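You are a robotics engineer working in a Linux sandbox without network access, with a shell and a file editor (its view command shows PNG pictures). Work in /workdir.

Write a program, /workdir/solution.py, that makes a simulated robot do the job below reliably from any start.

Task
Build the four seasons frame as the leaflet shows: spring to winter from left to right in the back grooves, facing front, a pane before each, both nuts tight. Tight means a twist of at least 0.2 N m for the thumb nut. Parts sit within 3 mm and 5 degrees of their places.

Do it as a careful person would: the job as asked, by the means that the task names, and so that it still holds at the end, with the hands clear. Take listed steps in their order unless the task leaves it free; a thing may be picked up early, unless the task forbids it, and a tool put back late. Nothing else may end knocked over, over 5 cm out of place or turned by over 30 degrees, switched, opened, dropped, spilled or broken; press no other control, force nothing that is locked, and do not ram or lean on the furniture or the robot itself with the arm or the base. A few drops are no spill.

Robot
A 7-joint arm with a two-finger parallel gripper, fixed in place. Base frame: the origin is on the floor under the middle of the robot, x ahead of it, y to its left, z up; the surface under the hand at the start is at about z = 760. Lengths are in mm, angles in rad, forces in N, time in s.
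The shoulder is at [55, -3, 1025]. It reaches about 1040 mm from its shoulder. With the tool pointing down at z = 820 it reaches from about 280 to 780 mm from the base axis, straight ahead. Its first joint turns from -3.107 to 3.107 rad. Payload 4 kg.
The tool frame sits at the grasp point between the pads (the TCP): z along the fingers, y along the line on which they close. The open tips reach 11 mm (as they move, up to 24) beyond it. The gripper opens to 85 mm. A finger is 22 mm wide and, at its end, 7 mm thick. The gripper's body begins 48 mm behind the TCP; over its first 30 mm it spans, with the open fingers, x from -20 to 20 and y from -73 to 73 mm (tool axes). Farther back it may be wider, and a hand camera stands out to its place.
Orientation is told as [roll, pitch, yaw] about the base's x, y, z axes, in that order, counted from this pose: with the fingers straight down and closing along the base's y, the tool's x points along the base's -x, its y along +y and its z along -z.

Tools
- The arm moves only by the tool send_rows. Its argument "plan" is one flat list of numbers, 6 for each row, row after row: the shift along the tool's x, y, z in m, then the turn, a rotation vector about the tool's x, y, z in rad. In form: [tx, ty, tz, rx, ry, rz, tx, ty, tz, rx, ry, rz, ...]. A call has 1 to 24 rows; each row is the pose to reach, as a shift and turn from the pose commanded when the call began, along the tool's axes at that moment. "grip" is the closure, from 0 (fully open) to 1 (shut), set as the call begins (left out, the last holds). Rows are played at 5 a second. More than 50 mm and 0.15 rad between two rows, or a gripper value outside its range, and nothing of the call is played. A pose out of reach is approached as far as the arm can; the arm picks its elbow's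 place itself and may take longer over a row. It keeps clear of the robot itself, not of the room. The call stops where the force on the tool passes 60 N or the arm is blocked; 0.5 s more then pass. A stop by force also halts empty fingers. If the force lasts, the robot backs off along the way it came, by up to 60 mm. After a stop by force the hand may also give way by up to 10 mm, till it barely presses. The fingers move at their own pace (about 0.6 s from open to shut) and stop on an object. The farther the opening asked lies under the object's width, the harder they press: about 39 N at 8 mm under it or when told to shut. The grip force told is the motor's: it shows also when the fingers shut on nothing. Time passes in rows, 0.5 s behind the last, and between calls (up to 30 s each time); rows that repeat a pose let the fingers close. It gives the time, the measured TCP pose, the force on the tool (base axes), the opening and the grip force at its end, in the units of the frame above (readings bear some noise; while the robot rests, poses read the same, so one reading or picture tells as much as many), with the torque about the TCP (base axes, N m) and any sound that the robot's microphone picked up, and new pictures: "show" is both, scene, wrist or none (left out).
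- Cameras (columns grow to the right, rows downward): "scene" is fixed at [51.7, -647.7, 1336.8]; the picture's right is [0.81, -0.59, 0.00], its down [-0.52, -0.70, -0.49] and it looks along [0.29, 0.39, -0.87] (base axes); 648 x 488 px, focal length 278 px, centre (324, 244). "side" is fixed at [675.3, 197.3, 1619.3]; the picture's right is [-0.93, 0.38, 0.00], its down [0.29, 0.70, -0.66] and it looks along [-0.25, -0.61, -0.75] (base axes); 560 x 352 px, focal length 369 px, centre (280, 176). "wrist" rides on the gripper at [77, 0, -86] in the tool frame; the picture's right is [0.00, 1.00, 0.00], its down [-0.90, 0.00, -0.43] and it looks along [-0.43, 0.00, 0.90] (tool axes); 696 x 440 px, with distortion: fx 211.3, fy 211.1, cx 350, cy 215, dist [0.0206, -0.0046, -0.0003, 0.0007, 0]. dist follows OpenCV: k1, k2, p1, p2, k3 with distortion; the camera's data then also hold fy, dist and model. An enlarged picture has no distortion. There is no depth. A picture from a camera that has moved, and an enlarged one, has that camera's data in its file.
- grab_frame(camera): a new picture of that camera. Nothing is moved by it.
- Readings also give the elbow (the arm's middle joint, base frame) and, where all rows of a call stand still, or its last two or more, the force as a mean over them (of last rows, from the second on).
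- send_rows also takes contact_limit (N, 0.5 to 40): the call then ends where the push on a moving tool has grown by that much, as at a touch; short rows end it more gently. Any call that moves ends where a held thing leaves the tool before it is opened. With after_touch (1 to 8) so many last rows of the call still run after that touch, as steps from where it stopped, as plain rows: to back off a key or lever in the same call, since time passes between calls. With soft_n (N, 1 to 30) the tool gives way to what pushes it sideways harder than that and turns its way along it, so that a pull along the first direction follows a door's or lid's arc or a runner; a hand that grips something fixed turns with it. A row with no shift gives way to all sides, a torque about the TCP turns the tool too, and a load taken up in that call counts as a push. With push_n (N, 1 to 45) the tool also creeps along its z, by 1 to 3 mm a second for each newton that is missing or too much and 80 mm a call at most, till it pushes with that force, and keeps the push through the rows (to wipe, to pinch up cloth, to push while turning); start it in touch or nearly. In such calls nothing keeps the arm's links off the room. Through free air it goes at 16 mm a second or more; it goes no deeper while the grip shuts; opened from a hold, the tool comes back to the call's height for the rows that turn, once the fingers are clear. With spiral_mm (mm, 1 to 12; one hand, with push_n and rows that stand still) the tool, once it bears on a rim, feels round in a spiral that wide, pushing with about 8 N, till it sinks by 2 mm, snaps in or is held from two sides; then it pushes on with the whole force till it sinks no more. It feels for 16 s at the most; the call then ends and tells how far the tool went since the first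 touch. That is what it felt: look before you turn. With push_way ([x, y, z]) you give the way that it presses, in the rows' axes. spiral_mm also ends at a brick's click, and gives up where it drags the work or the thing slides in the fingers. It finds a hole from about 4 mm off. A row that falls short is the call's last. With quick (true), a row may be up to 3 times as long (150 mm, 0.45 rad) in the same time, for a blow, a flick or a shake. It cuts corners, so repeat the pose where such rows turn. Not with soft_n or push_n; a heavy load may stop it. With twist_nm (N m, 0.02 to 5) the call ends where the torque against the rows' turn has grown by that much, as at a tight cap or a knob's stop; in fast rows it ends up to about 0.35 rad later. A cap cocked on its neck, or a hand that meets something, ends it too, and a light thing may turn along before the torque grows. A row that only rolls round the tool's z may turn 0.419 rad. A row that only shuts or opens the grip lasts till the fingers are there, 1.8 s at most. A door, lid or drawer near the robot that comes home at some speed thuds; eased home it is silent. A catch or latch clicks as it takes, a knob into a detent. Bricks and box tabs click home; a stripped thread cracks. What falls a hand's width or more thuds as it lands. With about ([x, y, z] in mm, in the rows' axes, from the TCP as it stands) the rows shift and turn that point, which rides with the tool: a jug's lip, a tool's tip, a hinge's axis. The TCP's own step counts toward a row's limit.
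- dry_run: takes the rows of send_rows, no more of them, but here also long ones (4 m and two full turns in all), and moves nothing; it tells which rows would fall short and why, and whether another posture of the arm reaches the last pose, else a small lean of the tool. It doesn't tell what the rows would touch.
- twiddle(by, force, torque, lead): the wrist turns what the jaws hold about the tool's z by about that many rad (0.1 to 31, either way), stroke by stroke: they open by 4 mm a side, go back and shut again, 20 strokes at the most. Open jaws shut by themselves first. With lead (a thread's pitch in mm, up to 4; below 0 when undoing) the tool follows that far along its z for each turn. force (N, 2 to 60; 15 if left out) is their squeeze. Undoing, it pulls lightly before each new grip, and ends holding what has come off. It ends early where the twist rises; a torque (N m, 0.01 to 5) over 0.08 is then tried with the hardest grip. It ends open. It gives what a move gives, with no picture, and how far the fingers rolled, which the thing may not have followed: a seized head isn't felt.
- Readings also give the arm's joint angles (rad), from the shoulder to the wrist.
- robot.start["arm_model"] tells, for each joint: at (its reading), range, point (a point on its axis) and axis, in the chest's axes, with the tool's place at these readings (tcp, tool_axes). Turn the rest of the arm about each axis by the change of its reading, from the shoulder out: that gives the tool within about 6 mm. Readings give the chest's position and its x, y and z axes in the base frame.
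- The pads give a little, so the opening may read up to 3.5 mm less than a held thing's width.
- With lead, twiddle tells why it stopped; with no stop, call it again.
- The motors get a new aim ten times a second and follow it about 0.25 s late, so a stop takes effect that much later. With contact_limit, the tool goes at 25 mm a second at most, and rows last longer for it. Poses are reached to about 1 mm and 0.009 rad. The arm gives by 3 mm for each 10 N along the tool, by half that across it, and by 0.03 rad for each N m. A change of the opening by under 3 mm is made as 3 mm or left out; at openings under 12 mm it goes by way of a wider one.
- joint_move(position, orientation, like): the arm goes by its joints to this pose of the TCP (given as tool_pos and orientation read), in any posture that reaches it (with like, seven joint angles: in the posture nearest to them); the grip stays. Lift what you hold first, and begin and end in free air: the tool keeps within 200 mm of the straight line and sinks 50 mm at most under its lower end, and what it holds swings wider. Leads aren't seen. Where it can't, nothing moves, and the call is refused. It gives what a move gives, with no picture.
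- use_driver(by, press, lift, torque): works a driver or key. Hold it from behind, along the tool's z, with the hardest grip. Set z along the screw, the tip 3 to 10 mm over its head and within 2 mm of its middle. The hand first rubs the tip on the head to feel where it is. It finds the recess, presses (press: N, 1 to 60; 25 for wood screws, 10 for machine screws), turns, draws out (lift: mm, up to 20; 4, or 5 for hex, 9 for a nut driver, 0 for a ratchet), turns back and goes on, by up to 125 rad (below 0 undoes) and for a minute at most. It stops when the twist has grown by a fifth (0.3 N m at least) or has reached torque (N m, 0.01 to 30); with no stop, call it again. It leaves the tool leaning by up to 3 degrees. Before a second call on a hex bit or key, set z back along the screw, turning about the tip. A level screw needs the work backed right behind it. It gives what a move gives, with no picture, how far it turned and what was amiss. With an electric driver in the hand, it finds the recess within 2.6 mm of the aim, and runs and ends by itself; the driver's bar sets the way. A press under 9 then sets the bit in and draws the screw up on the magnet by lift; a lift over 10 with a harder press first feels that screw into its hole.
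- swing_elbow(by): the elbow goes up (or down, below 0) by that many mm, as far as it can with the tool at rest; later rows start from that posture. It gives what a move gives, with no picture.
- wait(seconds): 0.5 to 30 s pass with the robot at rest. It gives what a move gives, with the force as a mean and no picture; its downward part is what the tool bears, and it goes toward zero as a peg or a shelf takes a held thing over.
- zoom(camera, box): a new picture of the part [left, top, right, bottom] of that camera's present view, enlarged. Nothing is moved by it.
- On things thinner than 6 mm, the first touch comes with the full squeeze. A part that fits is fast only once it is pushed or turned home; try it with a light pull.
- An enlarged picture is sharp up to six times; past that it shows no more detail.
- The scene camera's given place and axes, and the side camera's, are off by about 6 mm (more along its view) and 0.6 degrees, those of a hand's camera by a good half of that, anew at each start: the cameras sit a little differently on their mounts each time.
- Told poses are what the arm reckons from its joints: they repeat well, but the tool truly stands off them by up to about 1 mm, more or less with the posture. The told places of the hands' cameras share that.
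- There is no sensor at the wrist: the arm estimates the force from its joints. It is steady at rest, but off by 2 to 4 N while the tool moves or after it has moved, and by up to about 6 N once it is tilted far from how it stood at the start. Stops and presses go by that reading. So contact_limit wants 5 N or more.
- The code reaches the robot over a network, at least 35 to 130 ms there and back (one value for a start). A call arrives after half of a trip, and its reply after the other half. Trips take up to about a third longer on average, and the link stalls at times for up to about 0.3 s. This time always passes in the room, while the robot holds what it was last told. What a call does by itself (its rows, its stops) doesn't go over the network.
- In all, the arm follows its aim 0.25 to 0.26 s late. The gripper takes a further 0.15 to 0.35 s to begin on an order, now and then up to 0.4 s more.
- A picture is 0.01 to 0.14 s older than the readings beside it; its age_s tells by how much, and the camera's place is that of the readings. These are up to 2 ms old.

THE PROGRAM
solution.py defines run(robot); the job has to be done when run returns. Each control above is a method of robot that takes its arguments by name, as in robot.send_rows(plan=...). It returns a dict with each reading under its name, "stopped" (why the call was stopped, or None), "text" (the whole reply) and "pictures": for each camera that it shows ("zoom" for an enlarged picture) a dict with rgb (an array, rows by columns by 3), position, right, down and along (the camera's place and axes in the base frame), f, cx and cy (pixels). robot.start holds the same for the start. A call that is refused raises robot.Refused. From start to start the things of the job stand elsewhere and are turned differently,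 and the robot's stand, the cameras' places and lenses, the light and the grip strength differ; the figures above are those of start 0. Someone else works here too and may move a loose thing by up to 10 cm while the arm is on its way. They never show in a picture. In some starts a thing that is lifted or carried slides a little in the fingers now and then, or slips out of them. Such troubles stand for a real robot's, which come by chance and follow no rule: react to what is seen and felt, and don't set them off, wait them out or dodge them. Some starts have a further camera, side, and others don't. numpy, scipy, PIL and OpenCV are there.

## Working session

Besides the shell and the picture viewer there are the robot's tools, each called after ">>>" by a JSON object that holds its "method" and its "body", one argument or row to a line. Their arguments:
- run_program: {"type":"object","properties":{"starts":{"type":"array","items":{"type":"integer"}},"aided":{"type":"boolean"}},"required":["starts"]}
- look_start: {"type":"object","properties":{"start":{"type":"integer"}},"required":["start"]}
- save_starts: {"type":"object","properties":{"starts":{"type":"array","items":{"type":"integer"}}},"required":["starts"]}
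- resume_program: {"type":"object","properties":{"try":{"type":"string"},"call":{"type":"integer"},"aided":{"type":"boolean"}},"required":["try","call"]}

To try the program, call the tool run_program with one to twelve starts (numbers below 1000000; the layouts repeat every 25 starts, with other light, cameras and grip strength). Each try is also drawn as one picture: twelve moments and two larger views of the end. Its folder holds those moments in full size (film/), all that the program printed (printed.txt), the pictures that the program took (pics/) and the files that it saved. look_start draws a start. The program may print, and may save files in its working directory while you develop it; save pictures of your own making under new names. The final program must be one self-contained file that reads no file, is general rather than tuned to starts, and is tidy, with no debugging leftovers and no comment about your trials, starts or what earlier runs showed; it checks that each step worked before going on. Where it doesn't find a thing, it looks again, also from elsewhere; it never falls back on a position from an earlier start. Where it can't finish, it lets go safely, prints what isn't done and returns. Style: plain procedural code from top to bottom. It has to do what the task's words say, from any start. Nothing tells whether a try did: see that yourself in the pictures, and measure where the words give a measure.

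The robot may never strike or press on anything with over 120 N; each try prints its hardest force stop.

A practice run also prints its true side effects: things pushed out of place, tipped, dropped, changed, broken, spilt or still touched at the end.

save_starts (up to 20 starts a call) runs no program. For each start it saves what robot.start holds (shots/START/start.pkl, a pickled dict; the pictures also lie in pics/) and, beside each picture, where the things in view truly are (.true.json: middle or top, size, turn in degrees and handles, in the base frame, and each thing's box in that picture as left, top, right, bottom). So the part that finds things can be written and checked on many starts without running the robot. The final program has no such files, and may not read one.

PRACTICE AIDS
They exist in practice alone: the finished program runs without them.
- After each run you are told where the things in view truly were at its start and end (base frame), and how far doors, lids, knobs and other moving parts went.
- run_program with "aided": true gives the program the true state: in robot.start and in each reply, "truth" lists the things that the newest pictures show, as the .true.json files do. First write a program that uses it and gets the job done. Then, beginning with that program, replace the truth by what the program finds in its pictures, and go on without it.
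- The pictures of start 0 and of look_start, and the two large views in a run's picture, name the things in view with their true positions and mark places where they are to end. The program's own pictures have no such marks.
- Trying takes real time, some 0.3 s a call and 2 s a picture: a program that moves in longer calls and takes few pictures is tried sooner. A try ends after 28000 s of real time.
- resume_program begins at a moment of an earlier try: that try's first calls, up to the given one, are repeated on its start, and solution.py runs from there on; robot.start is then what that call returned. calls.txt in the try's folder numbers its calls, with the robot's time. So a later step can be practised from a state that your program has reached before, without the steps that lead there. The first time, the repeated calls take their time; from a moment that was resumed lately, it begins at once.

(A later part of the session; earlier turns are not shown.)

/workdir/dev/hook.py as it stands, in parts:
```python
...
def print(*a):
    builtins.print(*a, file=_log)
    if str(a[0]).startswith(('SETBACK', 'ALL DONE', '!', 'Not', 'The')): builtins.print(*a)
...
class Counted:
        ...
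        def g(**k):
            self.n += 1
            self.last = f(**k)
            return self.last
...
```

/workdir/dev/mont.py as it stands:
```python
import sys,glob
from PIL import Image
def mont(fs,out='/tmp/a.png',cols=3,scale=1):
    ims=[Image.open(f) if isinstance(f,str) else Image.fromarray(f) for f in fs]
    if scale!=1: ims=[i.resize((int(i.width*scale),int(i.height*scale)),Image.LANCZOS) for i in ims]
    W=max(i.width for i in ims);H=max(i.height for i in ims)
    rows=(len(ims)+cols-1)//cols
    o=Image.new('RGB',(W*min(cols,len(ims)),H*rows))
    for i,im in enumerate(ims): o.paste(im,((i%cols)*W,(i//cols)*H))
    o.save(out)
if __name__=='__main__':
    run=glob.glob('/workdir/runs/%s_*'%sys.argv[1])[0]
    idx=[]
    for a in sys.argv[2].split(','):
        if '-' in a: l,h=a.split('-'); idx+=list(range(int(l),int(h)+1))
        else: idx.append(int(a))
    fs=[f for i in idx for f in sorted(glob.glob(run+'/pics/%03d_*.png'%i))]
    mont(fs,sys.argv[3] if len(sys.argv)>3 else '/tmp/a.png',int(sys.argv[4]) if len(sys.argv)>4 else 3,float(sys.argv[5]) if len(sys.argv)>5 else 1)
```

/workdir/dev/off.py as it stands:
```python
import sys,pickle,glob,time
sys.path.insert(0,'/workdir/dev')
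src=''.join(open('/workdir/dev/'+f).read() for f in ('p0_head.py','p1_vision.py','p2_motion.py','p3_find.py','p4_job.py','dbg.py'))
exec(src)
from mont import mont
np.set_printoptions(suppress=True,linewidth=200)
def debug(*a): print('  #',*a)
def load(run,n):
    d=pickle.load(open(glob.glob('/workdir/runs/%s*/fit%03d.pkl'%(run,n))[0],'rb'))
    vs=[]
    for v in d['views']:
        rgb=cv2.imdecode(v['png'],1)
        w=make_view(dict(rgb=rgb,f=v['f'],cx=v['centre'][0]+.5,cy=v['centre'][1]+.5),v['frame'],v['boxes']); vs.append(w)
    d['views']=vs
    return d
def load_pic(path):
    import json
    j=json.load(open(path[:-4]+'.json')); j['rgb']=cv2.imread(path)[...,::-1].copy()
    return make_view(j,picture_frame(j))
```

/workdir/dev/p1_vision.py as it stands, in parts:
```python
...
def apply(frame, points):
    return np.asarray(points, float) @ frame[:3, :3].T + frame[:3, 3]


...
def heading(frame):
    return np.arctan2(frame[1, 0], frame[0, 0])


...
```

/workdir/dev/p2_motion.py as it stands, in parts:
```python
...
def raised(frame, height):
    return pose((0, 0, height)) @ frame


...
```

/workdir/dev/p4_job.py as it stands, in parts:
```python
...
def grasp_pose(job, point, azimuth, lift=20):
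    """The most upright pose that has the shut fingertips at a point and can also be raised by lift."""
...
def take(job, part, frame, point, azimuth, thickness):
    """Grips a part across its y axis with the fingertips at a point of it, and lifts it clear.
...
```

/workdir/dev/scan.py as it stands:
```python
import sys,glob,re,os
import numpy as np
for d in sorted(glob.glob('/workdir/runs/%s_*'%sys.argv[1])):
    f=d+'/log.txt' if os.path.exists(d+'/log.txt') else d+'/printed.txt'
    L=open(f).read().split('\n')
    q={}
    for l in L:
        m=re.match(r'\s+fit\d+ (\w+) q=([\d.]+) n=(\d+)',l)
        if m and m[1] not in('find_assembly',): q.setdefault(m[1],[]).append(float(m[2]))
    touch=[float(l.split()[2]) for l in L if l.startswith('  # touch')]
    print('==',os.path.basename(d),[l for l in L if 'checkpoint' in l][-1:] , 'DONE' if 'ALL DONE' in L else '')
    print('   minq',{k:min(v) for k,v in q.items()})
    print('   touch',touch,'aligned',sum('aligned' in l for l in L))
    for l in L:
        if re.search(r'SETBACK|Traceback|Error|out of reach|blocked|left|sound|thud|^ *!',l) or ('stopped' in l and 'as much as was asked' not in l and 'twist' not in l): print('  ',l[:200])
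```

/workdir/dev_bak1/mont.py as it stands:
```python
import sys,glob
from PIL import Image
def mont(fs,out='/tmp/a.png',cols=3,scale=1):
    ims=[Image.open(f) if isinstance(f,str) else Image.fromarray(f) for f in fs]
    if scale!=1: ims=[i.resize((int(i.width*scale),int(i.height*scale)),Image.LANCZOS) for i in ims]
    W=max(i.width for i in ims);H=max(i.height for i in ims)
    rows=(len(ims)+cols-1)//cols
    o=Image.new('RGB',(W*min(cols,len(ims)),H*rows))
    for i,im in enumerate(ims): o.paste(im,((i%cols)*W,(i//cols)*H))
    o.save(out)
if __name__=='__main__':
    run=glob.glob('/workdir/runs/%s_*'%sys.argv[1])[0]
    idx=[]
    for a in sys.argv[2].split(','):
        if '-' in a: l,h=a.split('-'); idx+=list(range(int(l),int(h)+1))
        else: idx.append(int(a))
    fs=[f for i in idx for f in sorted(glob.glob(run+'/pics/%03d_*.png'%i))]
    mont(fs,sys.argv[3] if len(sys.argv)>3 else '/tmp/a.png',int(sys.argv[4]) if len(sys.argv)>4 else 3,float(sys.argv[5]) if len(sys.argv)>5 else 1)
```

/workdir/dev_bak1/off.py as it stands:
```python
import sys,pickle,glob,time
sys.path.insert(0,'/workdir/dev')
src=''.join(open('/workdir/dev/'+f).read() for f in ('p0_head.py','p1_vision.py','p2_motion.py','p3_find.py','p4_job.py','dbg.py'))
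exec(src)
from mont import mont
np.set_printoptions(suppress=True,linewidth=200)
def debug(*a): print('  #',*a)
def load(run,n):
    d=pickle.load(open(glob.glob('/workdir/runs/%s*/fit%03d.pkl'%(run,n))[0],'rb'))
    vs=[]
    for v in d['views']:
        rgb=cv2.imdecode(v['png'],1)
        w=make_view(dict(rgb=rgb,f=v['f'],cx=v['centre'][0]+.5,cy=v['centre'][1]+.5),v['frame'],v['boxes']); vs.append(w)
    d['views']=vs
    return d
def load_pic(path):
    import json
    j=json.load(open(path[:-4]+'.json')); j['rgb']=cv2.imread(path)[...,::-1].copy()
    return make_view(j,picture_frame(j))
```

>>> {"method": "run_program", "body": {
  "starts": [37,38,103,104,105,107,108,109,110,111,114,115],
  "aided": true
}}

```text
start 37: the program ran to its end; ended at 506 s after 356 calls; force stops 0; side effects: none; picture: runs/017_start37/film.png
truly, at the start (base frame, mm): frame post middle [255.0, -630.0, 821.0], turned -139.0 degrees; frame post middle [300.0, -681.0, 821.0], turned -139.0 degrees; frame post middle [345.0, -732.0, 821.0], turned -139.0 degrees; spring picture middle [602.0, -319.0, 811.0], turned -141.0 degrees; clear pane middle [593.0, -156.0, 811.0], turned -141.0 degrees; summer picture middle [519.0, -217.0, 811.0], turned -141.0 degrees; clear pane middle [635.0, -207.0, 811.0], turned -141.0 degrees; autumn picture middle [644.0, -370.0, 811.0], turned -141.0 degrees; clear pane middle [677.0, -258.0, 811.0], turned -141.0 degrees; winter picture middle [560.0, -268.0, 811.0], turned -141.0 degrees; clear pane middle [718.0, -310.0, 811.0], turned -141.0 degrees; top rail middle [192.0, -726.0, 781.0], turned -49.0 degrees; thumb nut middle [250.0, -529.0, 766.0], turned 140.0 degrees; thumb nut middle [210.0, -606.0,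 774.0], turned 28.0 degrees; frame base middle [435.0, -470.0, 824.0], turned -135.0 degrees; picture board middle [619.0, -264.0, 772.0], turned -141.0 degrees
truly, at the end (base frame, mm): frame post middle [480.0, -426.0, 817.0], turned -135.0 degrees; frame post middle [435.0, -471.0, 817.0], turned -135.0 degrees; frame post middle [390.0, -515.0, 817.0], turned -135.0 degrees; spring picture middle [507.0, -407.0, 823.0], turned -136.0 degrees; summer picture middle [461.0, -452.0, 823.0], turned -135.0 degrees; clear pane middle [409.0, -489.0, 823.0], turned -135.0 degrees; autumn picture middle [416.0, -496.0, 823.0], turned -135.0 degrees; clear pane middle [454.0, -445.0, 823.0], turned -136.0 degrees; winter picture middle [370.0, -541.0, 823.0], turned -135.0 degrees; clear pane middle [499.0, -400.0, 823.0], turned -135.0 degrees; top rail middle [436.0, -470.0, 873.0], turned -135.0 degrees; thumb nut middle [526.0, -380.0, 890.0], turned 140.0 degrees; thumb nut middle [343.0, -561.0, 890.0], turned -36.0 degrees; frame base middle [435.0, -471.0, 824.0], turned -135.0 degrees; picture board middle [619.0, -264.0, 772.0], turned -141.0 degrees; milk jug middle [884.0, -453.0, 810.0], turned 145.0 degrees
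ALL DONE

start 38: the program ran to its end; ended at 524 s after 370 calls; force stops 0; side effects: none; picture: runs/017_start38/film.png
truly, at the start (base frame, mm): frame post middle [255.0, -639.0, 821.0], turned -127.0 degrees; frame post middle [310.0, -680.0, 821.0], turned -127.0 degrees; frame post middle [364.0, -721.0, 821.0], turned -127.0 degrees; spring picture middle [611.0, -327.0, 811.0], turned -137.0 degrees; clear pane middle [592.0, -165.0, 811.0], turned -137.0 degrees; summer picture middle [521.0, -231.0, 811.0], turned -137.0 degrees; clear pane middle [637.0, -214.0, 811.0], turned -137.0 degrees; autumn picture middle [656.0, -376.0, 811.0], turned -137.0 degrees; clear pane middle [681.0, -262.0, 811.0], turned -137.0 degrees; winter picture middle [566.0, -279.0, 811.0], turned -137.0 degrees; clear pane middle [726.0, -310.0, 811.0], turned -137.0 degrees; top rail middle [213.0, -744.0, 781.0], turned -37.0 degrees; thumb nut middle [202.0, -580.0, 774.0], turned -127.0 degrees; thumb nut middle [183.0, -619.0, 774.0], turned 32.0 degrees; frame post board middle [246.0, -701.0, 772.0], turned -127.0 degrees; frame base middle [435.0, -470.0, 824.0], turned -135.0 degrees
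truly, at the end (base frame, mm): frame post middle [479.0, -425.0, 817.0], turned -135.0 degrees; frame post middle [435.0, -470.0, 817.0], turned -135.0 degrees; frame post middle [390.0, -515.0, 817.0], turned -135.0 degrees; spring picture middle [506.0, -405.0, 823.0], turned -135.0 degrees; clear pane middle [364.0, -534.0, 823.0], turned -135.0 degrees; summer picture middle [460.0, -452.0, 823.0], turned -135.0 degrees; clear pane middle [409.0, -490.0, 823.0], turned -135.0 degrees; autumn picture middle [416.0, -496.0, 823.0], turned -135.0 degrees; clear pane middle [453.0, -445.0, 823.0], turned -135.0 degrees; winter picture middle [371.0, -541.0, 823.0], turned -135.0 degrees; clear pane middle [498.0, -400.0, 823.0], turned -135.0 degrees; top rail middle [435.0, -470.0, 873.0], turned -135.0 degrees; thumb nut middle [526.0, -379.0, 890.0], turned -151.0 degrees; thumb nut middle [344.0, -562.0, 890.0], turned -29.0 degrees; frame base middle [435.0, -470.0, 824.0], turned -135.0 degrees; picture board middle [625.0, -271.0, 772.0], turned -137.0 degrees
ALL DONE

start 103: the program ran to its end; ended at 528 s after 349 calls; force stops 0; side effects: none; picture: runs/017_start103/film.png
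truly, at the start (base frame, mm): frame post middle [306.0, -555.0, 821.0], turned -123.0 degrees; frame post middle [363.0, -592.0, 821.0], turned -123.0 degrees; frame post middle [421.0, -628.0, 821.0], turned -123.0 degrees; spring picture middle [671.0, -255.0, 811.0], turned -136.0 degrees; clear pane middle [647.0, -94.0, 811.0], turned -136.0 degrees; summer picture middle [578.0, -161.0, 811.0], turned -136.0 degrees; clear pane middle [693.0, -141.0, 811.0], turned -136.0 degrees; autumn picture middle [717.0, -302.0, 811.0], turned -136.0 degrees; clear pane middle [739.0, -188.0, 811.0], turned -136.0 degrees; winter picture middle [624.0, -208.0, 811.0], turned -136.0 degrees; clear pane middle [785.0, -235.0, 811.0], turned -136.0 degrees; top rail middle [272.0, -664.0, 781.0], turned -33.0 degrees; thumb nut middle [248.0, -501.0, 774.0], turned -123.0 degrees; thumb nut middle [215.0, -553.0, 774.0], turned -123.0 degrees
truly, at the end (base frame, mm): frame post middle [551.0, -355.0, 817.0], turned -134.0 degrees; frame post middle [506.0, -399.0, 817.0], turned -135.0 degrees; frame post middle [461.0, -444.0, 817.0], turned -134.0 degrees; spring picture middle [577.0, -335.0, 823.0], turned -135.0 degrees; clear pane middle [436.0, -463.0, 823.0], turned -135.0 degrees; summer picture middle [532.0, -379.0, 823.0], turned -135.0 degrees; clear pane middle [480.0, -419.0, 823.0], turned -135.0 degrees; autumn picture middle [487.0, -425.0, 823.0], turned -135.0 degrees; clear pane middle [525.0, -374.0, 823.0], turned -135.0 degrees; winter picture middle [442.0, -470.0, 823.0], turned -135.0 degrees; clear pane middle [569.0, -330.0, 823.0], turned -135.0 degrees; top rail middle [507.0, -399.0, 873.0], turned -135.0 degrees; thumb nut middle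 [597.0, -308.0, 890.0], turned 123.0 degrees; thumb nut middle [415.0, -490.0, 890.0], turned 171.0 degrees; frame base middle [506.0, -399.0, 824.0], turned -135.0 degrees; picture board middle [683.0, -199.0, 772.0], turned -136.0 degrees
ALL DONE

start 104: the program ran to its end; ended at 550 s after 388 calls; force stops 0; side effects: none; picture: runs/017_start104/film.png
truly, at the start (base frame, mm): frame post middle [179.0, -606.0, 821.0], turned -132.0 degrees; frame post middle [230.0, -651.0, 821.0], turned -132.0 degrees; frame post middle [280.0, -697.0, 821.0], turned -132.0 degrees; spring picture middle [551.0, -327.0, 811.0], turned -128.0 degrees; clear pane middle [506.0, -171.0, 811.0], turned -128.0 degrees; summer picture middle [447.0, -246.0, 811.0], turned -128.0 degrees; clear pane middle [558.0, -211.0, 811.0], turned -128.0 degrees; autumn picture middle [603.0, -368.0, 811.0], turned -128.0 degrees; clear pane middle [610.0, -252.0, 811.0], turned -128.0 degrees; winter picture middle [499.0, -287.0, 811.0], turned -128.0 degrees; clear pane middle [662.0, -292.0, 811.0], turned -128.0 degrees; top rail middle [128.0, -708.0, 781.0], turned -42.0 degrees; thumb nut middle [152.0, -539.0, 774.0], turned 10.0 degrees; thumb nut middle [90.0, -589.0, 774.0], turned -132.0 degrees; picture board middle [556.0, -270.0, 772.0], turned -128.0 degrees
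truly, at the end (base frame, mm): frame post middle [409.0, -426.0, 817.0], turned -135.0 degrees; frame post middle [365.0, -470.0, 817.0], turned -135.0 degrees; frame post middle [320.0, -515.0, 817.0], turned -134.0 degrees; spring picture middle [436.0, -407.0, 823.0], turned -135.0 degrees; clear pane middle [294.0, -534.0, 823.0], turned -135.0 degrees; summer picture middle [390.0, -452.0, 823.0], turned -136.0 degrees; clear pane middle [339.0, -489.0, 823.0], turned -135.0 degrees; autumn picture middle [346.0, -496.0, 823.0], turned -136.0 degrees; clear pane middle [383.0, -445.0, 823.0], turned -135.0 degrees; winter picture middle [300.0, -541.0, 823.0], turned -135.0 degrees; clear pane middle [428.0, -400.0, 823.0], turned -135.0 degrees; top rail middle [366.0, -470.0, 873.0], turned -135.0 degrees; thumb nut middle [456.0, -380.0, 890.0], turned -27.0 degrees; thumb nut middle [273.0, -561.0, 890.0], turned 174.0 degrees; frame base middle [365.0, -470.0, 824.0], turned -135.0 degrees; picture board middle [556.0, -270.0, 772.0], turned -128.0 degrees
ALL DONE

start 105: the program ran to its end; ended at 223 s after 152 calls; force stops 0; side effects: none; picture: runs/017_start105/film.png
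truly, at the start (base frame, mm): frame post middle [219.0, -564.0, 821.0], turned -135.0 degrees; frame post middle [267.0, -612.0, 821.0], turned -135.0 degrees; frame post middle [315.0, -659.0, 821.0], turned -135.0 degrees; spring picture middle [580.0, -276.0, 811.0], turned -130.0 degrees; clear pane middle [540.0, -118.0, 811.0], turned -130.0 degrees; summer picture middle [479.0, -192.0, 811.0], turned -130.0 degrees; clear pane middle [591.0, -160.0, 811.0], turned -130.0 degrees; autumn picture middle [631.0, -318.0, 811.0], turned -130.0 degrees; clear pane middle [642.0, -202.0, 811.0], turned -130.0 degrees; winter picture middle [530.0, -234.0, 811.0], turned -130.0 degrees; clear pane middle [692.0, -245.0, 811.0], turned -130.0 degrees; top rail middle [163.0, -663.0, 781.0], turned -45.0 degrees; thumb nut middle [182.0, -505.0, 774.0], turned -71.0 degrees; thumb nut middle [152.0, -540.0, 774.0], turned -144.0 degrees; frame base middle [399.0, -435.0, 824.0], turned -135.0 degrees; picture board middle [586.0, -219.0, 772.0], turned -130.0 degrees
truly, at the end (base frame, mm): frame post middle [444.0, -390.0, 817.0], turned -135.0 degrees; frame post middle [399.0, -435.0, 817.0], turned -134.0 degrees; frame post middle [354.0, -480.0, 817.0], turned -135.0 degrees; spring picture middle [470.0, -371.0, 823.0], turned -135.0 degrees; clear pane middle [540.0, -118.0, 811.0], turned -130.0 degrees; summer picture middle [425.0, -416.0, 823.0], turned -135.0 degrees; clear pane middle [591.0, -160.0, 811.0], turned -130.0 degrees; autumn picture middle [592.0, -287.0, 783.0], turned -130.0 degrees; clear pane middle [642.0, -202.0, 811.0], turned -130.0 degrees; winter picture middle [529.0, -234.0, 811.0], turned -130.0 degrees; clear pane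 middle [692.0, -245.0, 811.0], turned -130.0 degrees; top rail middle [163.0, -663.0, 781.0], turned -45.0 degrees; thumb nut middle [182.0, -505.0, 774.0], turned -71.0 degrees; thumb nut middle [152.0, -540.0, 774.0], turned -144.0 degrees; picture board middle [586.0, -219.0, 772.0], turned -130.0 degrees; milk jug middle [848.0, -417.0, 810.0], turned 145.0 degrees
SETBACK at call 150 the arm was stopped on its way ['guarded', 'run', 'build', 'build_plate', 'take', 'glide']

start 107: the program ran to its end; ended at 493 s after 348 calls; force stops 0; side effects: none; picture: runs/017_start107/film.png
truly, at the start (base frame, mm): frame post middle [263.0, -482.0, 821.0], turned -141.0 degrees; frame post middle [306.0, -535.0, 821.0], turned -141.0 degrees; frame post middle [349.0, -588.0, 821.0], turned -141.0 degrees; spring picture middle [617.0, -180.0, 811.0], turned -142.0 degrees; clear pane middle [611.0, -17.0, 811.0], turned -142.0 degrees; summer picture middle [535.0, -76.0, 811.0], turned -142.0 degrees; clear pane middle [652.0, -68.0, 811.0], turned -142.0 degrees; autumn picture middle [659.0, -231.0, 811.0], turned -142.0 degrees; clear pane middle [693.0, -120.0, 811.0], turned -142.0 degrees; winter picture middle [576.0, -128.0, 811.0], turned -142.0 degrees; clear pane middle [734.0, -172.0, 811.0], turned -142.0 degrees; top rail middle [197.0, -575.0, 781.0], turned -51.0 degrees; thumb nut middle [247.0, -396.0, 774.0], turned 62.0 degrees; thumb nut middle [178.0, -451.0, 774.0], turned -141.0 degrees; picture board middle [635.0, -125.0, 772.0], turned -142.0 degrees; frame base middle [435.0, -329.0, 824.0], turned -135.0 degrees
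truly, at the end (base frame, mm): frame post middle [480.0, -284.0, 817.0], turned -135.0 degrees; frame post middle [435.0, -329.0, 817.0], turned -135.0 degrees; frame post middle [390.0, -374.0, 817.0], turned -135.0 degrees; spring picture middle [506.0, -265.0, 823.0], turned -134.0 degrees; clear pane middle [364.0, -393.0, 823.0], turned -135.0 degrees; summer picture middle [461.0, -310.0, 823.0], turned -135.0 degrees; clear pane middle [409.0, -348.0, 823.0], turned -136.0 degrees; autumn picture middle [416.0, -355.0, 823.0], turned -136.0 degrees; clear pane middle [454.0, -303.0, 823.0], turned -135.0 degrees; winter picture middle [371.0, -400.0, 823.0], turned -135.0 degrees; clear pane middle [499.0, -259.0, 823.0], turned -135.0 degrees; top rail middle [436.0, -328.0, 873.0], turned -135.0 degrees; thumb nut middle [526.0, -238.0, 890.0], turned -17.0 degrees; thumb nut middle [344.0, -420.0, 890.0], turned 153.0 degrees; frame base middle [435.0, -329.0, 824.0], turned -135.0 degrees; picture board middle [635.0, -124.0, 772.0], turned -142.0 degrees
ALL DONE

start 108: the program ran to its end; ended at 496 s after 357 calls; force stops 0; side effects: none; picture: runs/017_start108/film.png
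truly, at the start (base frame, mm): frame post middle [199.0, -544.0, 821.0], turned -139.0 degrees; frame post middle [245.0, -595.0, 821.0], turned -139.0 degrees; frame post middle [290.0, -646.0, 821.0], turned -139.0 degrees; spring picture middle [550.0, -255.0, 811.0], turned -130.0 degrees; clear pane middle [510.0, -97.0, 811.0], turned -130.0 degrees; summer picture middle [448.0, -171.0, 811.0], turned -130.0 degrees; clear pane middle [560.0, -139.0, 811.0], turned -130.0 degrees; autumn picture middle [600.0, -297.0, 811.0], turned -130.0 degrees; clear pane middle [611.0, -181.0, 811.0], turned -130.0 degrees; winter picture middle [499.0, -213.0, 811.0], turned -130.0 degrees; clear pane middle [662.0, -224.0, 811.0], turned -130.0 degrees; top rail middle [137.0, -640.0, 781.0], turned -49.0 degrees; thumb nut middle [159.0, -476.0, 774.0], turned -139.0 degrees; thumb nut middle [113.0, -517.0, 774.0], turned -139.0 degrees; picture board middle [556.0, -198.0, 772.0], turned -130.0 degrees; frame base middle [364.0, -400.0, 824.0], turned -135.0 degrees
truly, at the end (base frame, mm): frame post middle [409.0, -355.0, 817.0], turned -136.0 degrees; frame post middle [364.0, -400.0, 817.0], turned -134.0 degrees; frame post middle [320.0, -445.0, 817.0], turned -134.0 degrees; spring picture middle [436.0, -336.0, 823.0], turned -135.0 degrees; clear pane middle [294.0, -464.0, 823.0], turned -136.0 degrees; summer picture middle [390.0, -381.0, 823.0], turned -135.0 degrees; clear pane middle [338.0, -419.0, 823.0], turned -135.0 degrees; autumn picture middle [346.0, -426.0, 823.0], turned -135.0 degrees; clear pane middle [383.0, -375.0, 823.0], turned -134.0 degrees; winter picture middle [301.0, -470.0, 823.0], turned -136.0 degrees; clear pane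 middle [428.0, -330.0, 823.0], turned -136.0 degrees; top rail middle [365.0, -399.0, 873.0], turned -135.0 degrees; thumb nut middle [455.0, -309.0, 890.0], turned 154.0 degrees; thumb nut middle [273.0, -491.0, 890.0], turned 162.0 degrees; frame base middle [364.0, -400.0, 824.0], turned -135.0 degrees; picture board middle [556.0, -198.0, 772.0], turned -130.0 degrees
ALL DONE

start 109: the program ran to its end; ended at 47 s after 30 calls; force stops 0; side effects: none; picture: runs/017_start109/film.png
truly, at the start (base frame, mm): frame post middle [176.0, -522.0, 821.0], turned -125.0 degrees; frame post middle [232.0, -561.0, 821.0], turned -125.0 degrees; frame post middle [287.0, -601.0, 821.0], turned -125.0 degrees; spring picture middle [584.0, -220.0, 811.0], turned -129.0 degrees; clear pane middle [541.0, -63.0, 811.0], turned -129.0 degrees; summer picture middle [481.0, -138.0, 811.0], turned -129.0 degrees; clear pane middle [592.0, -104.0, 811.0], turned -129.0 degrees; autumn picture middle [636.0, -261.0, 811.0], turned -129.0 degrees; clear pane middle [644.0, -145.0, 811.0], turned -129.0 degrees; winter picture middle [532.0, -179.0, 811.0], turned -129.0 degrees; clear pane middle [696.0, -186.0, 811.0], turned -129.0 degrees; top rail middle [137.0, -630.0, 781.0], turned -35.0 degrees; thumb nut middle [121.0, -465.0, 774.0], turned -125.0 degrees; thumb nut middle [85.0, -516.0, 774.0], turned -125.0 degrees; picture board middle [589.0, -163.0, 772.0], turned -129.0 degrees; frame base middle [399.0, -364.0, 824.0], turned -135.0 degrees
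truly, at the end (base frame, mm): frame post middle [404.0, -353.0, 787.0], turned -57.0 degrees; frame post middle [232.0, -561.0, 821.0], turned -125.0 degrees; frame post middle [287.0, -601.0, 821.0], turned -125.0 degrees; spring picture middle [584.0, -220.0, 811.0], turned -129.0 degrees; clear pane middle [541.0, -63.0, 811.0], turned -129.0 degrees; summer picture middle [481.0, -138.0, 811.0], turned -129.0 degrees; clear pane middle [592.0, -104.0, 811.0], turned -129.0 degrees; autumn picture middle [636.0, -261.0, 811.0], turned -129.0 degrees; clear pane middle [644.0, -145.0, 811.0], turned -129.0 degrees; winter picture middle [532.0, -179.0, 811.0], turned -129.0 degrees; clear pane middle [696.0, -186.0, 811.0], turned -129.0 degrees; top rail middle [137.0, -629.0, 781.0], turned -35.0 degrees; thumb nut middle [121.0, -465.0, 774.0], turned -125.0 degrees; thumb nut middle [85.0, -516.0, 774.0], turned -125.0 degrees; frame base middle [399.0, -364.0, 824.0], turned -135.0 degrees; picture board middle [589.0, -163.0, 772.0], turned -129.0 degrees
SETBACK at call 28 the arm was stopped on its way ['guarded', 'run', 'build', 'build_post', 'measure_held', 'travel', 'glide']

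start 110: the program ran to its end; ended at 246 s after 178 calls; force stops 0; side effects: none; picture: runs/017_start110/film.png
truly, at the start (base frame, mm): frame post middle [248.0, -561.0, 821.0], turned -126.0 degrees; frame post middle [303.0, -600.0, 821.0], turned -126.0 degrees; frame post middle [358.0, -640.0, 821.0], turned -126.0 degrees; spring picture middle [622.0, -242.0, 811.0], turned -137.0 degrees; clear pane middle [601.0, -80.0, 811.0], turned -137.0 degrees; summer picture middle [532.0, -146.0, 811.0], turned -137.0 degrees; clear pane middle [647.0, -128.0, 811.0], turned -137.0 degrees; autumn picture middle [668.0, -290.0, 811.0], turned -137.0 degrees; clear pane middle [692.0, -176.0, 811.0], turned -137.0 degrees; winter picture middle [577.0, -194.0, 811.0], turned -137.0 degrees; clear pane middle [737.0, -224.0, 811.0], turned -137.0 degrees; top rail middle [208.0, -668.0, 781.0], turned -36.0 degrees; thumb nut middle [176.0, -496.0, 774.0], turned -54.0 degrees; thumb nut middle [130.0, -529.0, 774.0], turned 129.0 degrees; frame base middle [435.0, -400.0, 824.0], turned -135.0 degrees; picture board middle [635.0, -186.0, 772.0], turned -137.0 degrees
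truly, at the end (base frame, mm): frame post middle [480.0, -355.0, 817.0], turned -135.0 degrees; frame post middle [435.0, -399.0, 817.0], turned -135.0 degrees; frame post middle [390.0, -444.0, 817.0], turned -135.0 degrees; spring picture middle [505.0, -336.0, 823.0], turned -135.0 degrees; clear pane middle [601.0, -80.0, 811.0], turned -137.0 degrees; summer picture middle [461.0, -380.0, 823.0], turned -135.0 degrees; clear pane middle [647.0, -128.0, 811.0], turned -137.0 degrees; autumn picture middle [416.0, -425.0, 823.0], turned -135.0 degrees; clear pane middle [692.0, -176.0, 811.0], turned -137.0 degrees; winter picture middle [548.0, -161.0, 785.0], turned -138.0 degrees; clear pane middle [737.0, -224.0, 811.0], turned -137.0 degrees; top rail middle [208.0, -668.0, 781.0], turned -36.0 degrees; thumb nut middle [176.0, -496.0, 774.0], turned -54.0 degrees; thumb nut middle [130.0, -528.0, 774.0], turned 129.0 degrees; picture board middle [635.0, -186.0, 772.0], turned -137.0 degrees; frame base middle [435.0, -400.0, 824.0], turned -135.0 degrees
SETBACK at call 176 the arm was stopped on its way ['guarded', 'run', 'build', 'build_plate', 'take', 'glide']

start 111: the program ran to its end; ended at 215 s after 151 calls; force stops 0; side effects: frame autumn is still touched; picture: runs/017_start111/film.png
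truly, at the start (base frame, mm): frame post middle [331.0, -562.0, 821.0], turned -125.0 degrees; frame post middle [387.0, -601.0, 821.0], turned -125.0 degrees; frame post middle [443.0, -640.0, 821.0], turned -125.0 degrees; spring picture middle [696.0, -270.0, 811.0], turned -131.0 degrees; clear pane middle [658.0, -111.0, 811.0], turned -131.0 degrees; summer picture middle [595.0, -184.0, 811.0], turned -131.0 degrees; clear pane middle [708.0, -154.0, 811.0], turned -131.0 degrees; autumn picture middle [746.0, -313.0, 811.0], turned -131.0 degrees; clear pane middle [758.0, -197.0, 811.0], turned -131.0 degrees; winter picture middle [645.0, -227.0, 811.0], turned -131.0 degrees; clear pane middle [808.0, -240.0, 811.0], turned -131.0 degrees; top rail middle [293.0, -669.0, 781.0], turned -35.0 degrees; thumb nut middle [286.0, -515.0, 774.0], turned 58.0 degrees; thumb nut middle [243.0, -573.0, 774.0], turned -29.0 degrees; frame base middle [505.0, -400.0, 824.0], turned -135.0 degrees; frame post board middle [324.0, -624.0, 772.0], turned -125.0 degrees
truly, at the end (base frame, mm): frame post middle [550.0, -355.0, 817.0], turned -136.0 degrees; frame post middle [505.0, -400.0, 817.0], turned -135.0 degrees; frame post middle [460.0, -444.0, 817.0], turned -135.0 degrees; spring picture middle [576.0, -336.0, 823.0], turned -134.0 degrees; clear pane middle [658.0, -111.0, 811.0], turned -131.0 degrees; summer picture middle [531.0, -380.0, 823.0], turned -134.0 degrees; clear pane middle [708.0, -154.0, 811.0], turned -131.0 degrees; autumn picture middle [747.0, -314.0, 811.0], turned -131.0 degrees; clear pane middle [758.0, -197.0, 811.0], turned -131.0 degrees; winter picture middle [646.0, -227.0, 811.0], turned -131.0 degrees; clear pane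 middle [808.0, -240.0, 811.0], turned -131.0 degrees; top rail middle [293.0, -669.0, 781.0], turned -35.0 degrees; thumb nut middle [286.0, -515.0, 774.0], turned 58.0 degrees; thumb nut middle [243.0, -573.0, 774.0], turned -29.0 degrees; picture board middle [703.0, -213.0, 772.0], turned -131.0 degrees; milk jug middle [955.0, -382.0, 810.0], turned 145.0 degrees
SETBACK at call 149 the fingers did not get round the picture ['guarded', 'run', 'build', 'build_plate', 'take']

start 114: the program ran to its end; ended at 49 s after 30 calls; force stops 0; side effects: none; picture: runs/017_start114/film.png
truly, at the start (base frame, mm): frame post middle [144.0, -636.0, 821.0], turned -121.0 degrees; frame post middle [202.0, -671.0, 821.0], turned -121.0 degrees; frame post middle [261.0, -706.0, 821.0], turned -121.0 degrees; spring picture middle [524.0, -322.0, 811.0], turned -137.0 degrees; clear pane middle [504.0, -160.0, 811.0], turned -137.0 degrees; summer picture middle [434.0, -225.0, 811.0], turned -137.0 degrees; clear pane middle [549.0, -208.0, 811.0], turned -137.0 degrees; autumn picture middle [569.0, -370.0, 811.0], turned -137.0 degrees; clear pane middle [594.0, -256.0, 811.0], turned -137.0 degrees; winter picture middle [479.0, -273.0, 811.0], turned -137.0 degrees; clear pane middle [639.0, -304.0, 811.0], turned -137.0 degrees; top rail middle [113.0, -746.0, 781.0], turned -31.0 degrees; thumb nut middle [85.0, -583.0, 774.0], turned -121.0 degrees; thumb nut middle [53.0, -636.0, 774.0], turned -121.0 degrees; picture board middle [537.0, -265.0, 772.0], turned -137.0 degrees; water jug middle [856.0, -191.0, 865.0], turned 65.0 degrees
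truly, at the end (base frame, mm): frame post middle [362.0, -467.0, 787.0], turned -175.0 degrees; frame post middle [202.0, -671.0, 821.0], turned -121.0 degrees; frame post middle [261.0, -706.0, 821.0], turned -121.0 degrees; spring picture middle [524.0, -322.0, 811.0], turned -137.0 degrees; clear pane middle [504.0, -160.0, 811.0], turned -137.0 degrees; summer picture middle [434.0, -225.0, 811.0], turned -137.0 degrees; clear pane middle [549.0, -208.0, 811.0], turned -137.0 degrees; autumn picture middle [569.0, -370.0, 811.0], turned -137.0 degrees; clear pane middle [594.0, -256.0, 811.0], turned -137.0 degrees; winter picture middle [479.0, -273.0, 811.0], turned -137.0 degrees; clear pane middle [639.0, -304.0, 811.0], turned -137.0 degrees; top rail middle [113.0, -746.0, 781.0], turned -31.0 degrees; thumb nut middle [85.0, -583.0, 774.0], turned -121.0 degrees; thumb nut middle [53.0, -636.0, 774.0], turned -121.0 degrees; frame base middle [364.0, -470.0, 824.0], turned -135.0 degrees; picture board middle [537.0, -265.0, 772.0], turned -137.0 degrees
SETBACK at call 28 the arm was stopped on its way ['guarded', 'run', 'build', 'build_post', 'measure_held', 'travel', 'glide']

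start 115: the program ran to its end; ended at 507 s after 354 calls; force stops 0; side effects: none; picture: runs/017_start115/film.png
truly, at the start (base frame, mm): frame post middle [248.0, -553.0, 821.0], turned -140.0 degrees; frame post middle [291.0, -605.0, 821.0], turned -140.0 degrees; frame post middle [335.0, -657.0, 821.0], turned -140.0 degrees; spring picture middle [617.0, -264.0, 811.0], turned -137.0 degrees; clear pane middle [599.0, -101.0, 811.0], turned -137.0 degrees; summer picture middle [528.0, -166.0, 811.0], turned -137.0 degrees; clear pane middle [643.0, -150.0, 811.0], turned -137.0 degrees; autumn picture middle [662.0, -312.0, 811.0], turned -137.0 degrees; clear pane middle [688.0, -199.0, 811.0], turned -137.0 degrees; winter picture middle [573.0, -215.0, 811.0], turned -137.0 degrees; clear pane middle [733.0, -247.0, 811.0], turned -137.0 degrees; top rail middle [182.0, -646.0, 781.0], turned -50.0 degrees; thumb nut middle [219.0, -461.0, 774.0], turned 67.0 degrees; thumb nut middle [162.0, -523.0, 774.0], turned -140.0 degrees; frame post board middle [224.0, -611.0, 772.0], turned -140.0 degrees; frame base middle [435.0, -400.0, 824.0], turned -135.0 degrees
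truly, at the end (base frame, mm): frame post middle [480.0, -355.0, 817.0], turned -135.0 degrees; frame post middle [435.0, -400.0, 817.0], turned -135.0 degrees; frame post middle [391.0, -444.0, 817.0], turned -135.0 degrees; spring picture middle [506.0, -335.0, 823.0], turned -134.0 degrees; clear pane middle [364.0, -464.0, 823.0], turned -135.0 degrees; summer picture middle [461.0, -380.0, 823.0], turned -135.0 degrees; clear pane middle [409.0, -419.0, 823.0], turned -136.0 degrees; autumn picture middle [416.0, -425.0, 823.0], turned -136.0 degrees; clear pane middle [454.0, -374.0, 823.0], turned -135.0 degrees; winter picture middle [371.0, -471.0, 823.0], turned -135.0 degrees; clear pane middle [498.0, -329.0, 823.0], turned -134.0 degrees; top rail middle [435.0, -399.0, 873.0], turned -135.0 degrees; thumb nut middle [526.0, -308.0, 890.0], turned -3.0 degrees; thumb nut middle [344.0, -491.0, 890.0], turned 155.0 degrees; frame base middle [435.0, -400.0, 824.0], turned -135.0 degrees; picture board middle [631.0, -208.0, 772.0], turned -137.0 degrees
ALL DONE
```

```bash
cd /workdir
for s in 105 109 110 111 114; do echo == $s; tail -6 runs/017_start$s/log.txt | cut -c1-200; tail -7 runs/017_start$s/calls.txt | tr '\n' ';'; echo; done; python3 dev/scan.py 017 | grep -E "touch|==" | cut -c1-130
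python3 - <<'EOF'
import sys,glob; sys.path.insert(0,'/workdir/dev')
from mont import mont
fs=[sorted(glob.glob(f'/workdir/runs/017_start{s}/pics/*wrist.png'))[-1] for s in (105,110,109,114)]
mont(fs,'/tmp/a.png',2)
EOF
```

```text
== 105
== checkpoint call 143 t 212.0 bbbbsbssssssss
  fit040 sight_stored q=0.53 n=130 [ 586.2 -217.8  767.1] yaw -129.7 lean 0.2 d [-0.2 -0.1 -0.4 -0.2 -0.1 -0.1]
  fit041 sight_stored q=0.70 n=32 [ 631.  -317.3  766.7] yaw -129.9 lean 0.2 d [-0.1  0.1 -0.1 -0.  -0.  -0.2]
  gripped t=220 [ -0.6   0.5  95.6 179.9  -0.1   0.1] F [-0.98 -0.83 -0.15] w 2.9
  [223 s, call 150] stopped in row 5: the held thing left the tool; the commanded pose is now the measured one
SETBACK at call 150 the arm was stopped on its way ['guarded', 'run', 'build', 'build_plate', 'take', 'glide']
146 216.9 s send_rows;147 218.6 s send_rows;148 220.0 s send_rows;149 221.3 s send_rows;150 222.7 s send_rows;151 222.9 s grab_frame;152 223.0 s grab_frame;
== 109
  fit014 sight_stored q=0.69 n=70 [ 168.8 -584.5  766.8] yaw -125.0 lean 0.1 d [ 3.2 -7.4 -3.5  0.  -0.1 -0.2]
  fit015 sight_stored q=0.71 n=60 [ 175.8 -522.1  768.8] yaw -35.0 lean 0.0 d [-0.1  0.1  0.1  0.1  0.  -0. ]
  gripped t=42 [   0.6   -0.3  100.3 -179.9   -0.2    0. ] F [-0.57 -1.09  0.88] w 13.9
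  [46 s, call 28] heard: thud
  [46 s, call 28] stopped in row 9: the held thing left the tool; the commanded pose is now the measured one
SETBACK at call 28 the arm was stopped on its way ['guarded', 'run', 'build', 'build_post', 'measure_held', 'travel', 'glide']
24 40.4 s send_rows;25 41.5 s send_rows;26 42.7 s send_rows;27 44.0 s send_rows;28 46.4 s send_rows;29 46.4 s grab_frame;30 46.5 s grab_frame;
== 110
== checkpoint call 169 t 235.5 bbbbsbbsssssss
  fit045 sight_stored q=0.51 n=184 [ 636.2 -185.5  768.2] yaw -136.6 lean 0.2 d [ 0.   0.3  0.4  0.2 -0.   0.1]
  fit046 sight_stored q=0.72 n=31 [ 578.  -193.9  767.9] yaw -136.7 lean 0.1 d [ 0.   0.  -0.2 -0.   0.  -0.2]
  gripped t=243 [  -0.4   -0.3   96.3 -179.8   -0.3   -0.2] F [ 0.17 -0.62  0.33] w 2.8
  [246 s, call 176] stopped in row 4: the held thing left the tool; the commanded pose is now the measured one
SETBACK at call 176 the arm was stopped on its way ['guarded', 'run', 'build', 'build_plate', 'take', 'glide']
172 240.5 s send_rows;173 242.1 s send_rows;174 243.4 s send_rows;175 244.6 s send_rows;176 245.9 s send_rows;177 246.0 s grab_frame;178 246.0 s grab_frame;
== 111
  fit039 check_seated q=0.79 n=37 [ 530.9 -380.7  778.5] yaw -134.6 lean 0.2 d [ 0.3  0.3 -0.2  0.  -0.2  0.5]
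  # seated [ 0.276  0.292 -0.159  0.001 -0.003  0.008] ('summer picture', array([-0.2, -0.1,  1.3]), -134.0, 0)
== checkpoint call 145 t 207.5 bbbbsbssssssss
  fit040 sight_stored q=0.49 n=116 [ 702.2 -212.5  767. ] yaw -130.6 lean 0.2 d [-0.3  0.1 -0.1 -0.2  0.1 -0. ]
  fit041 sight_stored q=0.72 n=34 [ 745.5 -312.9  766.5] yaw -130.8 lean 0.1 d [ 0.1  0.2 -0.1  0.1 -0.1 -0.2]
SETBACK at call 149 the fingers did not get round the picture ['guarded', 'run', 'build', 'build_plate', 'take']
145 207.5 s zoom;146 210.3 s send_rows;147 210.3 s zoom;148 212.5 s send_rows;149 214.4 s send_rows;150 214.4 s grab_frame;151 214.5 s grab_frame;
== 114
  fit014 sight_stored q=0.69 n=70 [ 141.5 -698.8  766.5] yaw -120.9 lean 0.2 d [ 0.3 -1.7 -0.7  0.1 -0.2  0.2]
  fit015 sight_stored q=0.71 n=59 [ 144.1 -636.1  768.5] yaw -31.0 lean 0.2 d [ 0.   0.1  0.2  0.  -0.  -0. ]
  gripped t=43 [  0.    0.2  99.7 179.9  -0.2  -0.1] F [ 0.66  0.28 -1.99] w 14.0
  [48 s, call 28] heard: thud
  [48 s, call 28] stopped in row 9: the held thing left the tool; the commanded pose is now the measured one
SETBACK at call 28 the arm was stopped on its way ['guarded', 'run', 'build', 'build_post', 'measure_held', 'travel', 'glide']
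24 42.0 s send_rows;25 43.2 s send_rows;26 44.4 s send_rows;27 45.8 s send_rows;28 48.3 s send_rows;29 48.4 s grab_frame;30 48.5 s grab_frame;
== 017_start103 ['== checkpoint call 349 t 528.0 bbbbbbbbbbbbbb'] DONE
   touch [-8.62, 1.43, 0.14, 0.01, -0.41, 0.84, -5.88, 0.2, 0.32, 0.63, 0.81] aligned 14
== 017_start104 ['== checkpoint call 388 t 550.2 bbbbbbbbbbbbbb'] DONE
   touch [0.52, -2.52, 1.17, 0.5, 0.45, -3.57, 0.59, 0.88, 0.72, -5.76, 1.38] aligned 17
== 017_start105 ['== checkpoint call 143 t 212.0 bbbbsbssssssss'] 
   touch [-3.0, 0.2, -2.5, 0.72, 0.16] aligned 5
== 017_start107 ['== checkpoint call 348 t 492.6 bbbbbbbbbbbbbb'] DONE
   touch [0.76, 1.04, 0.97, 0.62, 0.26, 0.49, 0.75, 0.14, 0.58, 1.09, 1.49] aligned 14
== 017_start108 ['== checkpoint call 357 t 495.8 bbbbbbbbbbbbbb'] DONE
   touch [0.99, 0.12, 0.26, -0.33, -0.57, 0.29, 0.05, -0.07, 0.14, 0.54, 1.3] aligned 15
== 017_start109 ['== checkpoint call 20 t 32.0 ssssssssssssss'] 
   touch [] aligned 0
== 017_start110 ['== checkpoint call 169 t 235.5 bbbbsbbsssssss'] 
   touch [0.79, -12.15, 0.31, 0.17, 0.22, 0.64] aligned 6
== 017_start111 ['== checkpoint call 145 t 207.5 bbbbsbssssssss'] 
   touch [1.74, 1.19, 0.88, 0.54, 0.25] aligned 5
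== 017_start114 ['== checkpoint call 20 t 33.2 ssssssssssssss'] 
   touch [] aligned 0
== 017_start115 ['== checkpoint call 354 t 507.3 bbbbbbbbbbbbbb'] DONE
   touch [0.66, 0.82, 0.79, 0.16, -0.05, 0.26, 0.42, 0.28, 0.49, 0.74, 0.69] aligned 14
== 017_start37 ['== checkpoint call 356 t 505.9 bbbbbbbbbbbbbb'] DONE
   touch [1.2, 0.47, 0.8, 0.27, 0.17, 0.41, 0.38, 0.6, 0.23, 0.41, 1.08] aligned 14
== 017_start38 ['== checkpoint call 370 t 523.5 bbbbbbbbbbbbbb'] DONE
   touch [-0.02, 0.21, -0.51, -0.18, -4.48, -0.3, 0.58, 0.35, 0.58, 0.48, 0.58, 0.71] aligned 15
```

View /tmp/a.png

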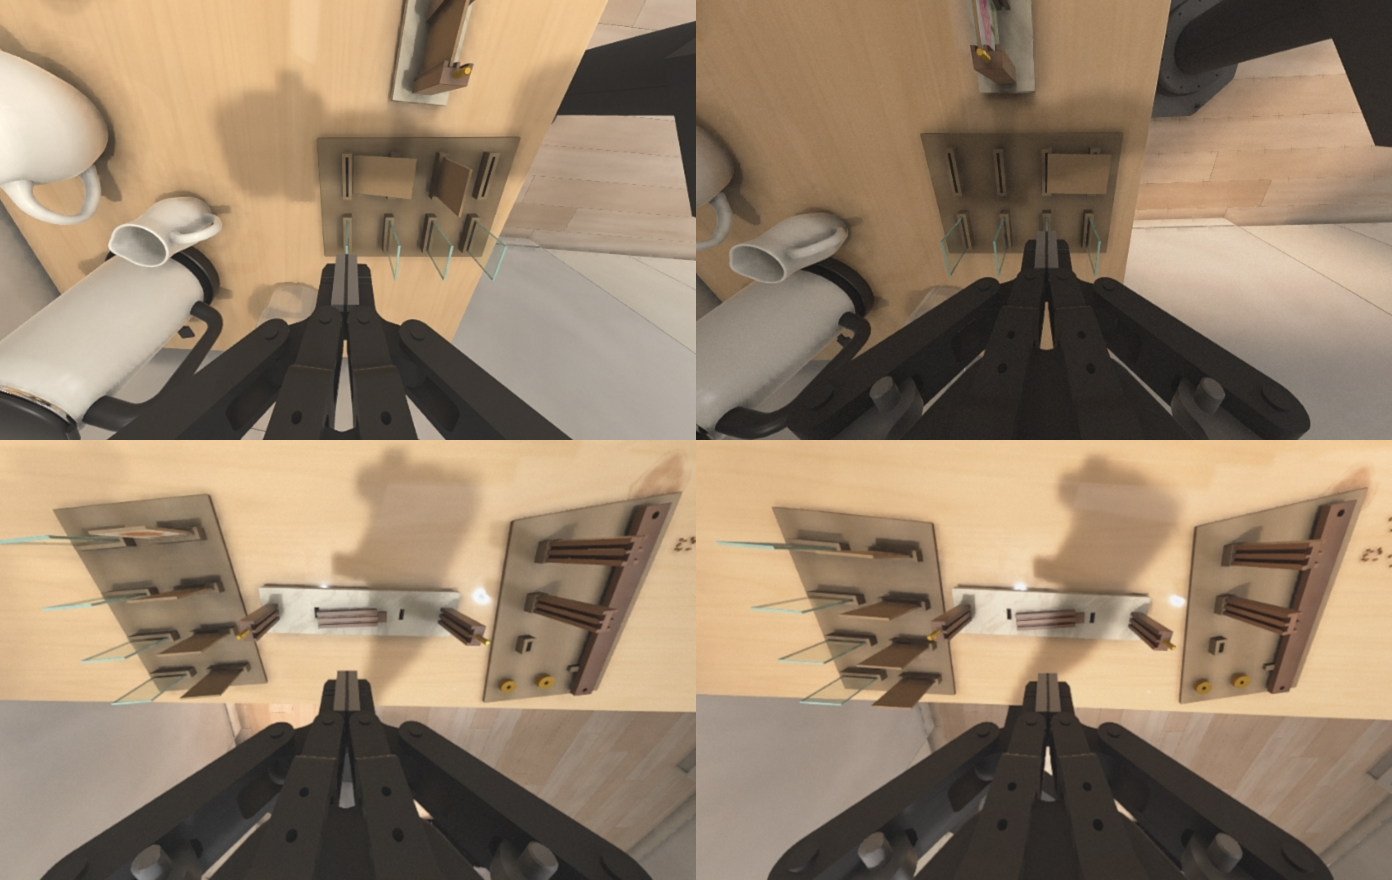

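```bash
cd /workdir
cat runs/017_start111/pics/*wrist.json | head -c 600; echo; python3 - <<'EOF'
exec(open('/workdir/dev/off.py').read())
print(cv2.__version__, hasattr(cv2,'createLineSegmentDetector'))
s=pickle.load(open('/workdir/shots/0/start.pkl','rb')); print(s['arm_model'])
job=pickle.load(open('/workdir/runs/017_start111/state_145.pkl','rb')); print(job['shoulder'])
for p in job['parts'][3:11]:
    f=job['plate board']@p['place']; g=grasp_pose(job,apply(f,(0,0,72)),heading(f)); g=raised(g,6*abs(g[2,0]))
    print(f[:2,3].round(), np.degrees(np.arcsin(g[2,0])).round(), np.linalg.norm(apply(g,(0,0,-310))-job['shoulder']).round())
a=cv2.imread(sorted(glob.glob('/workdir/runs/017_start111/pics/*wrist.png'))[-1])[...,::-1]
mont([np.ascontiguousarray(a), load('017_start111',40)['views'][0]['rgb'], load('017_start103',65)['views'][0]['rgb'],load('017_start103',55)['views'][0]['rgb']],'/tmp/a.png',2)
EOF
```

```text
{"position": [249.7, -327.1, 1166.1], "right": [-0.0002, 1.0, 0.0004], "down": [0.903, 0.0, 0.4296], "along": [0.4296, 0.0005, -0.903], "f": 211.3, "cx": 350.0, "cy": 215.0, "fy": 211.1, "dist": [0.0206, -0.0046, -0.0003, 0.0007, 0], "model": "radial", "age_s": 0.073}{"position": [667.7, -405.8, 902.6], "right": [-0.7591, 0.651, -0.0046], "down": [0.3463, 0.4098, 0.8439], "along": [0.5513, 0.639, -0.5364], "f": 211.3, "cx": 350.0, "cy": 215.0, "fy": 211.1, "dist": [0.0206, -0.0046, -0.0003, 0.0007, 0], "model": "radial", "age_s": 0.074}
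4.12.0 True
{'at': [-1.01648, 0.31067, 0.38764, 1.38527, -0.11676, 1.46677, -1.74131], 'range': [[-3.05433, 3.05433], [-2.19911, 2.19911], [-3.05433, 3.05433], [0.03491, 2.53073], [-3.05433, 3.05433], [-2.04204, 2.04204], [-3.05433, 3.05433]], 'point': [[60.0, 0.0, -128.4], [55.4, -2.8, 0.0], [83.9, -60.9, 200.3], [124.0, -114.4, 399.9], [165.6, -317.5, 377.8], [183.7, -421.3, 366.9], [184.0, -421.5, 199.4]], 'axis': [[0.0, 0.0, 1.0], [0.8502, 0.5264, 0.0], [-0.1609, 0.2599, -0.9521], [0.9766, 0.1813, -0.1156], [-0.1699, 0.9801, 0.1026], [0.9853, 0.1707, 0.0003], [-0.0006, 0.0012, 1.0]], 'slides': [False, False, False, False, False, False, False], 'tcp': [184.1, -421.7, 57.4], 'tool_axes': [[-1.0, -0.0011, -0.0006], [-0.0011, 1.0, -0.0012], [0.0006, -0.0012, -1.0]]}
[  55.8   -3.5 1024.7]
[ 595. -184.] 0.0 588.0
[ 645. -227.] 0.0 647.0
[ 695. -270.] 0.0 708.0
[ 745. -313.] -32.0 733.0
[ 657. -111.] 0.0 629.0
[ 707. -154.] 0.0 685.0
[ 757. -197.] -14.0 711.0
[ 808. -240.] -32.0 744.0
```

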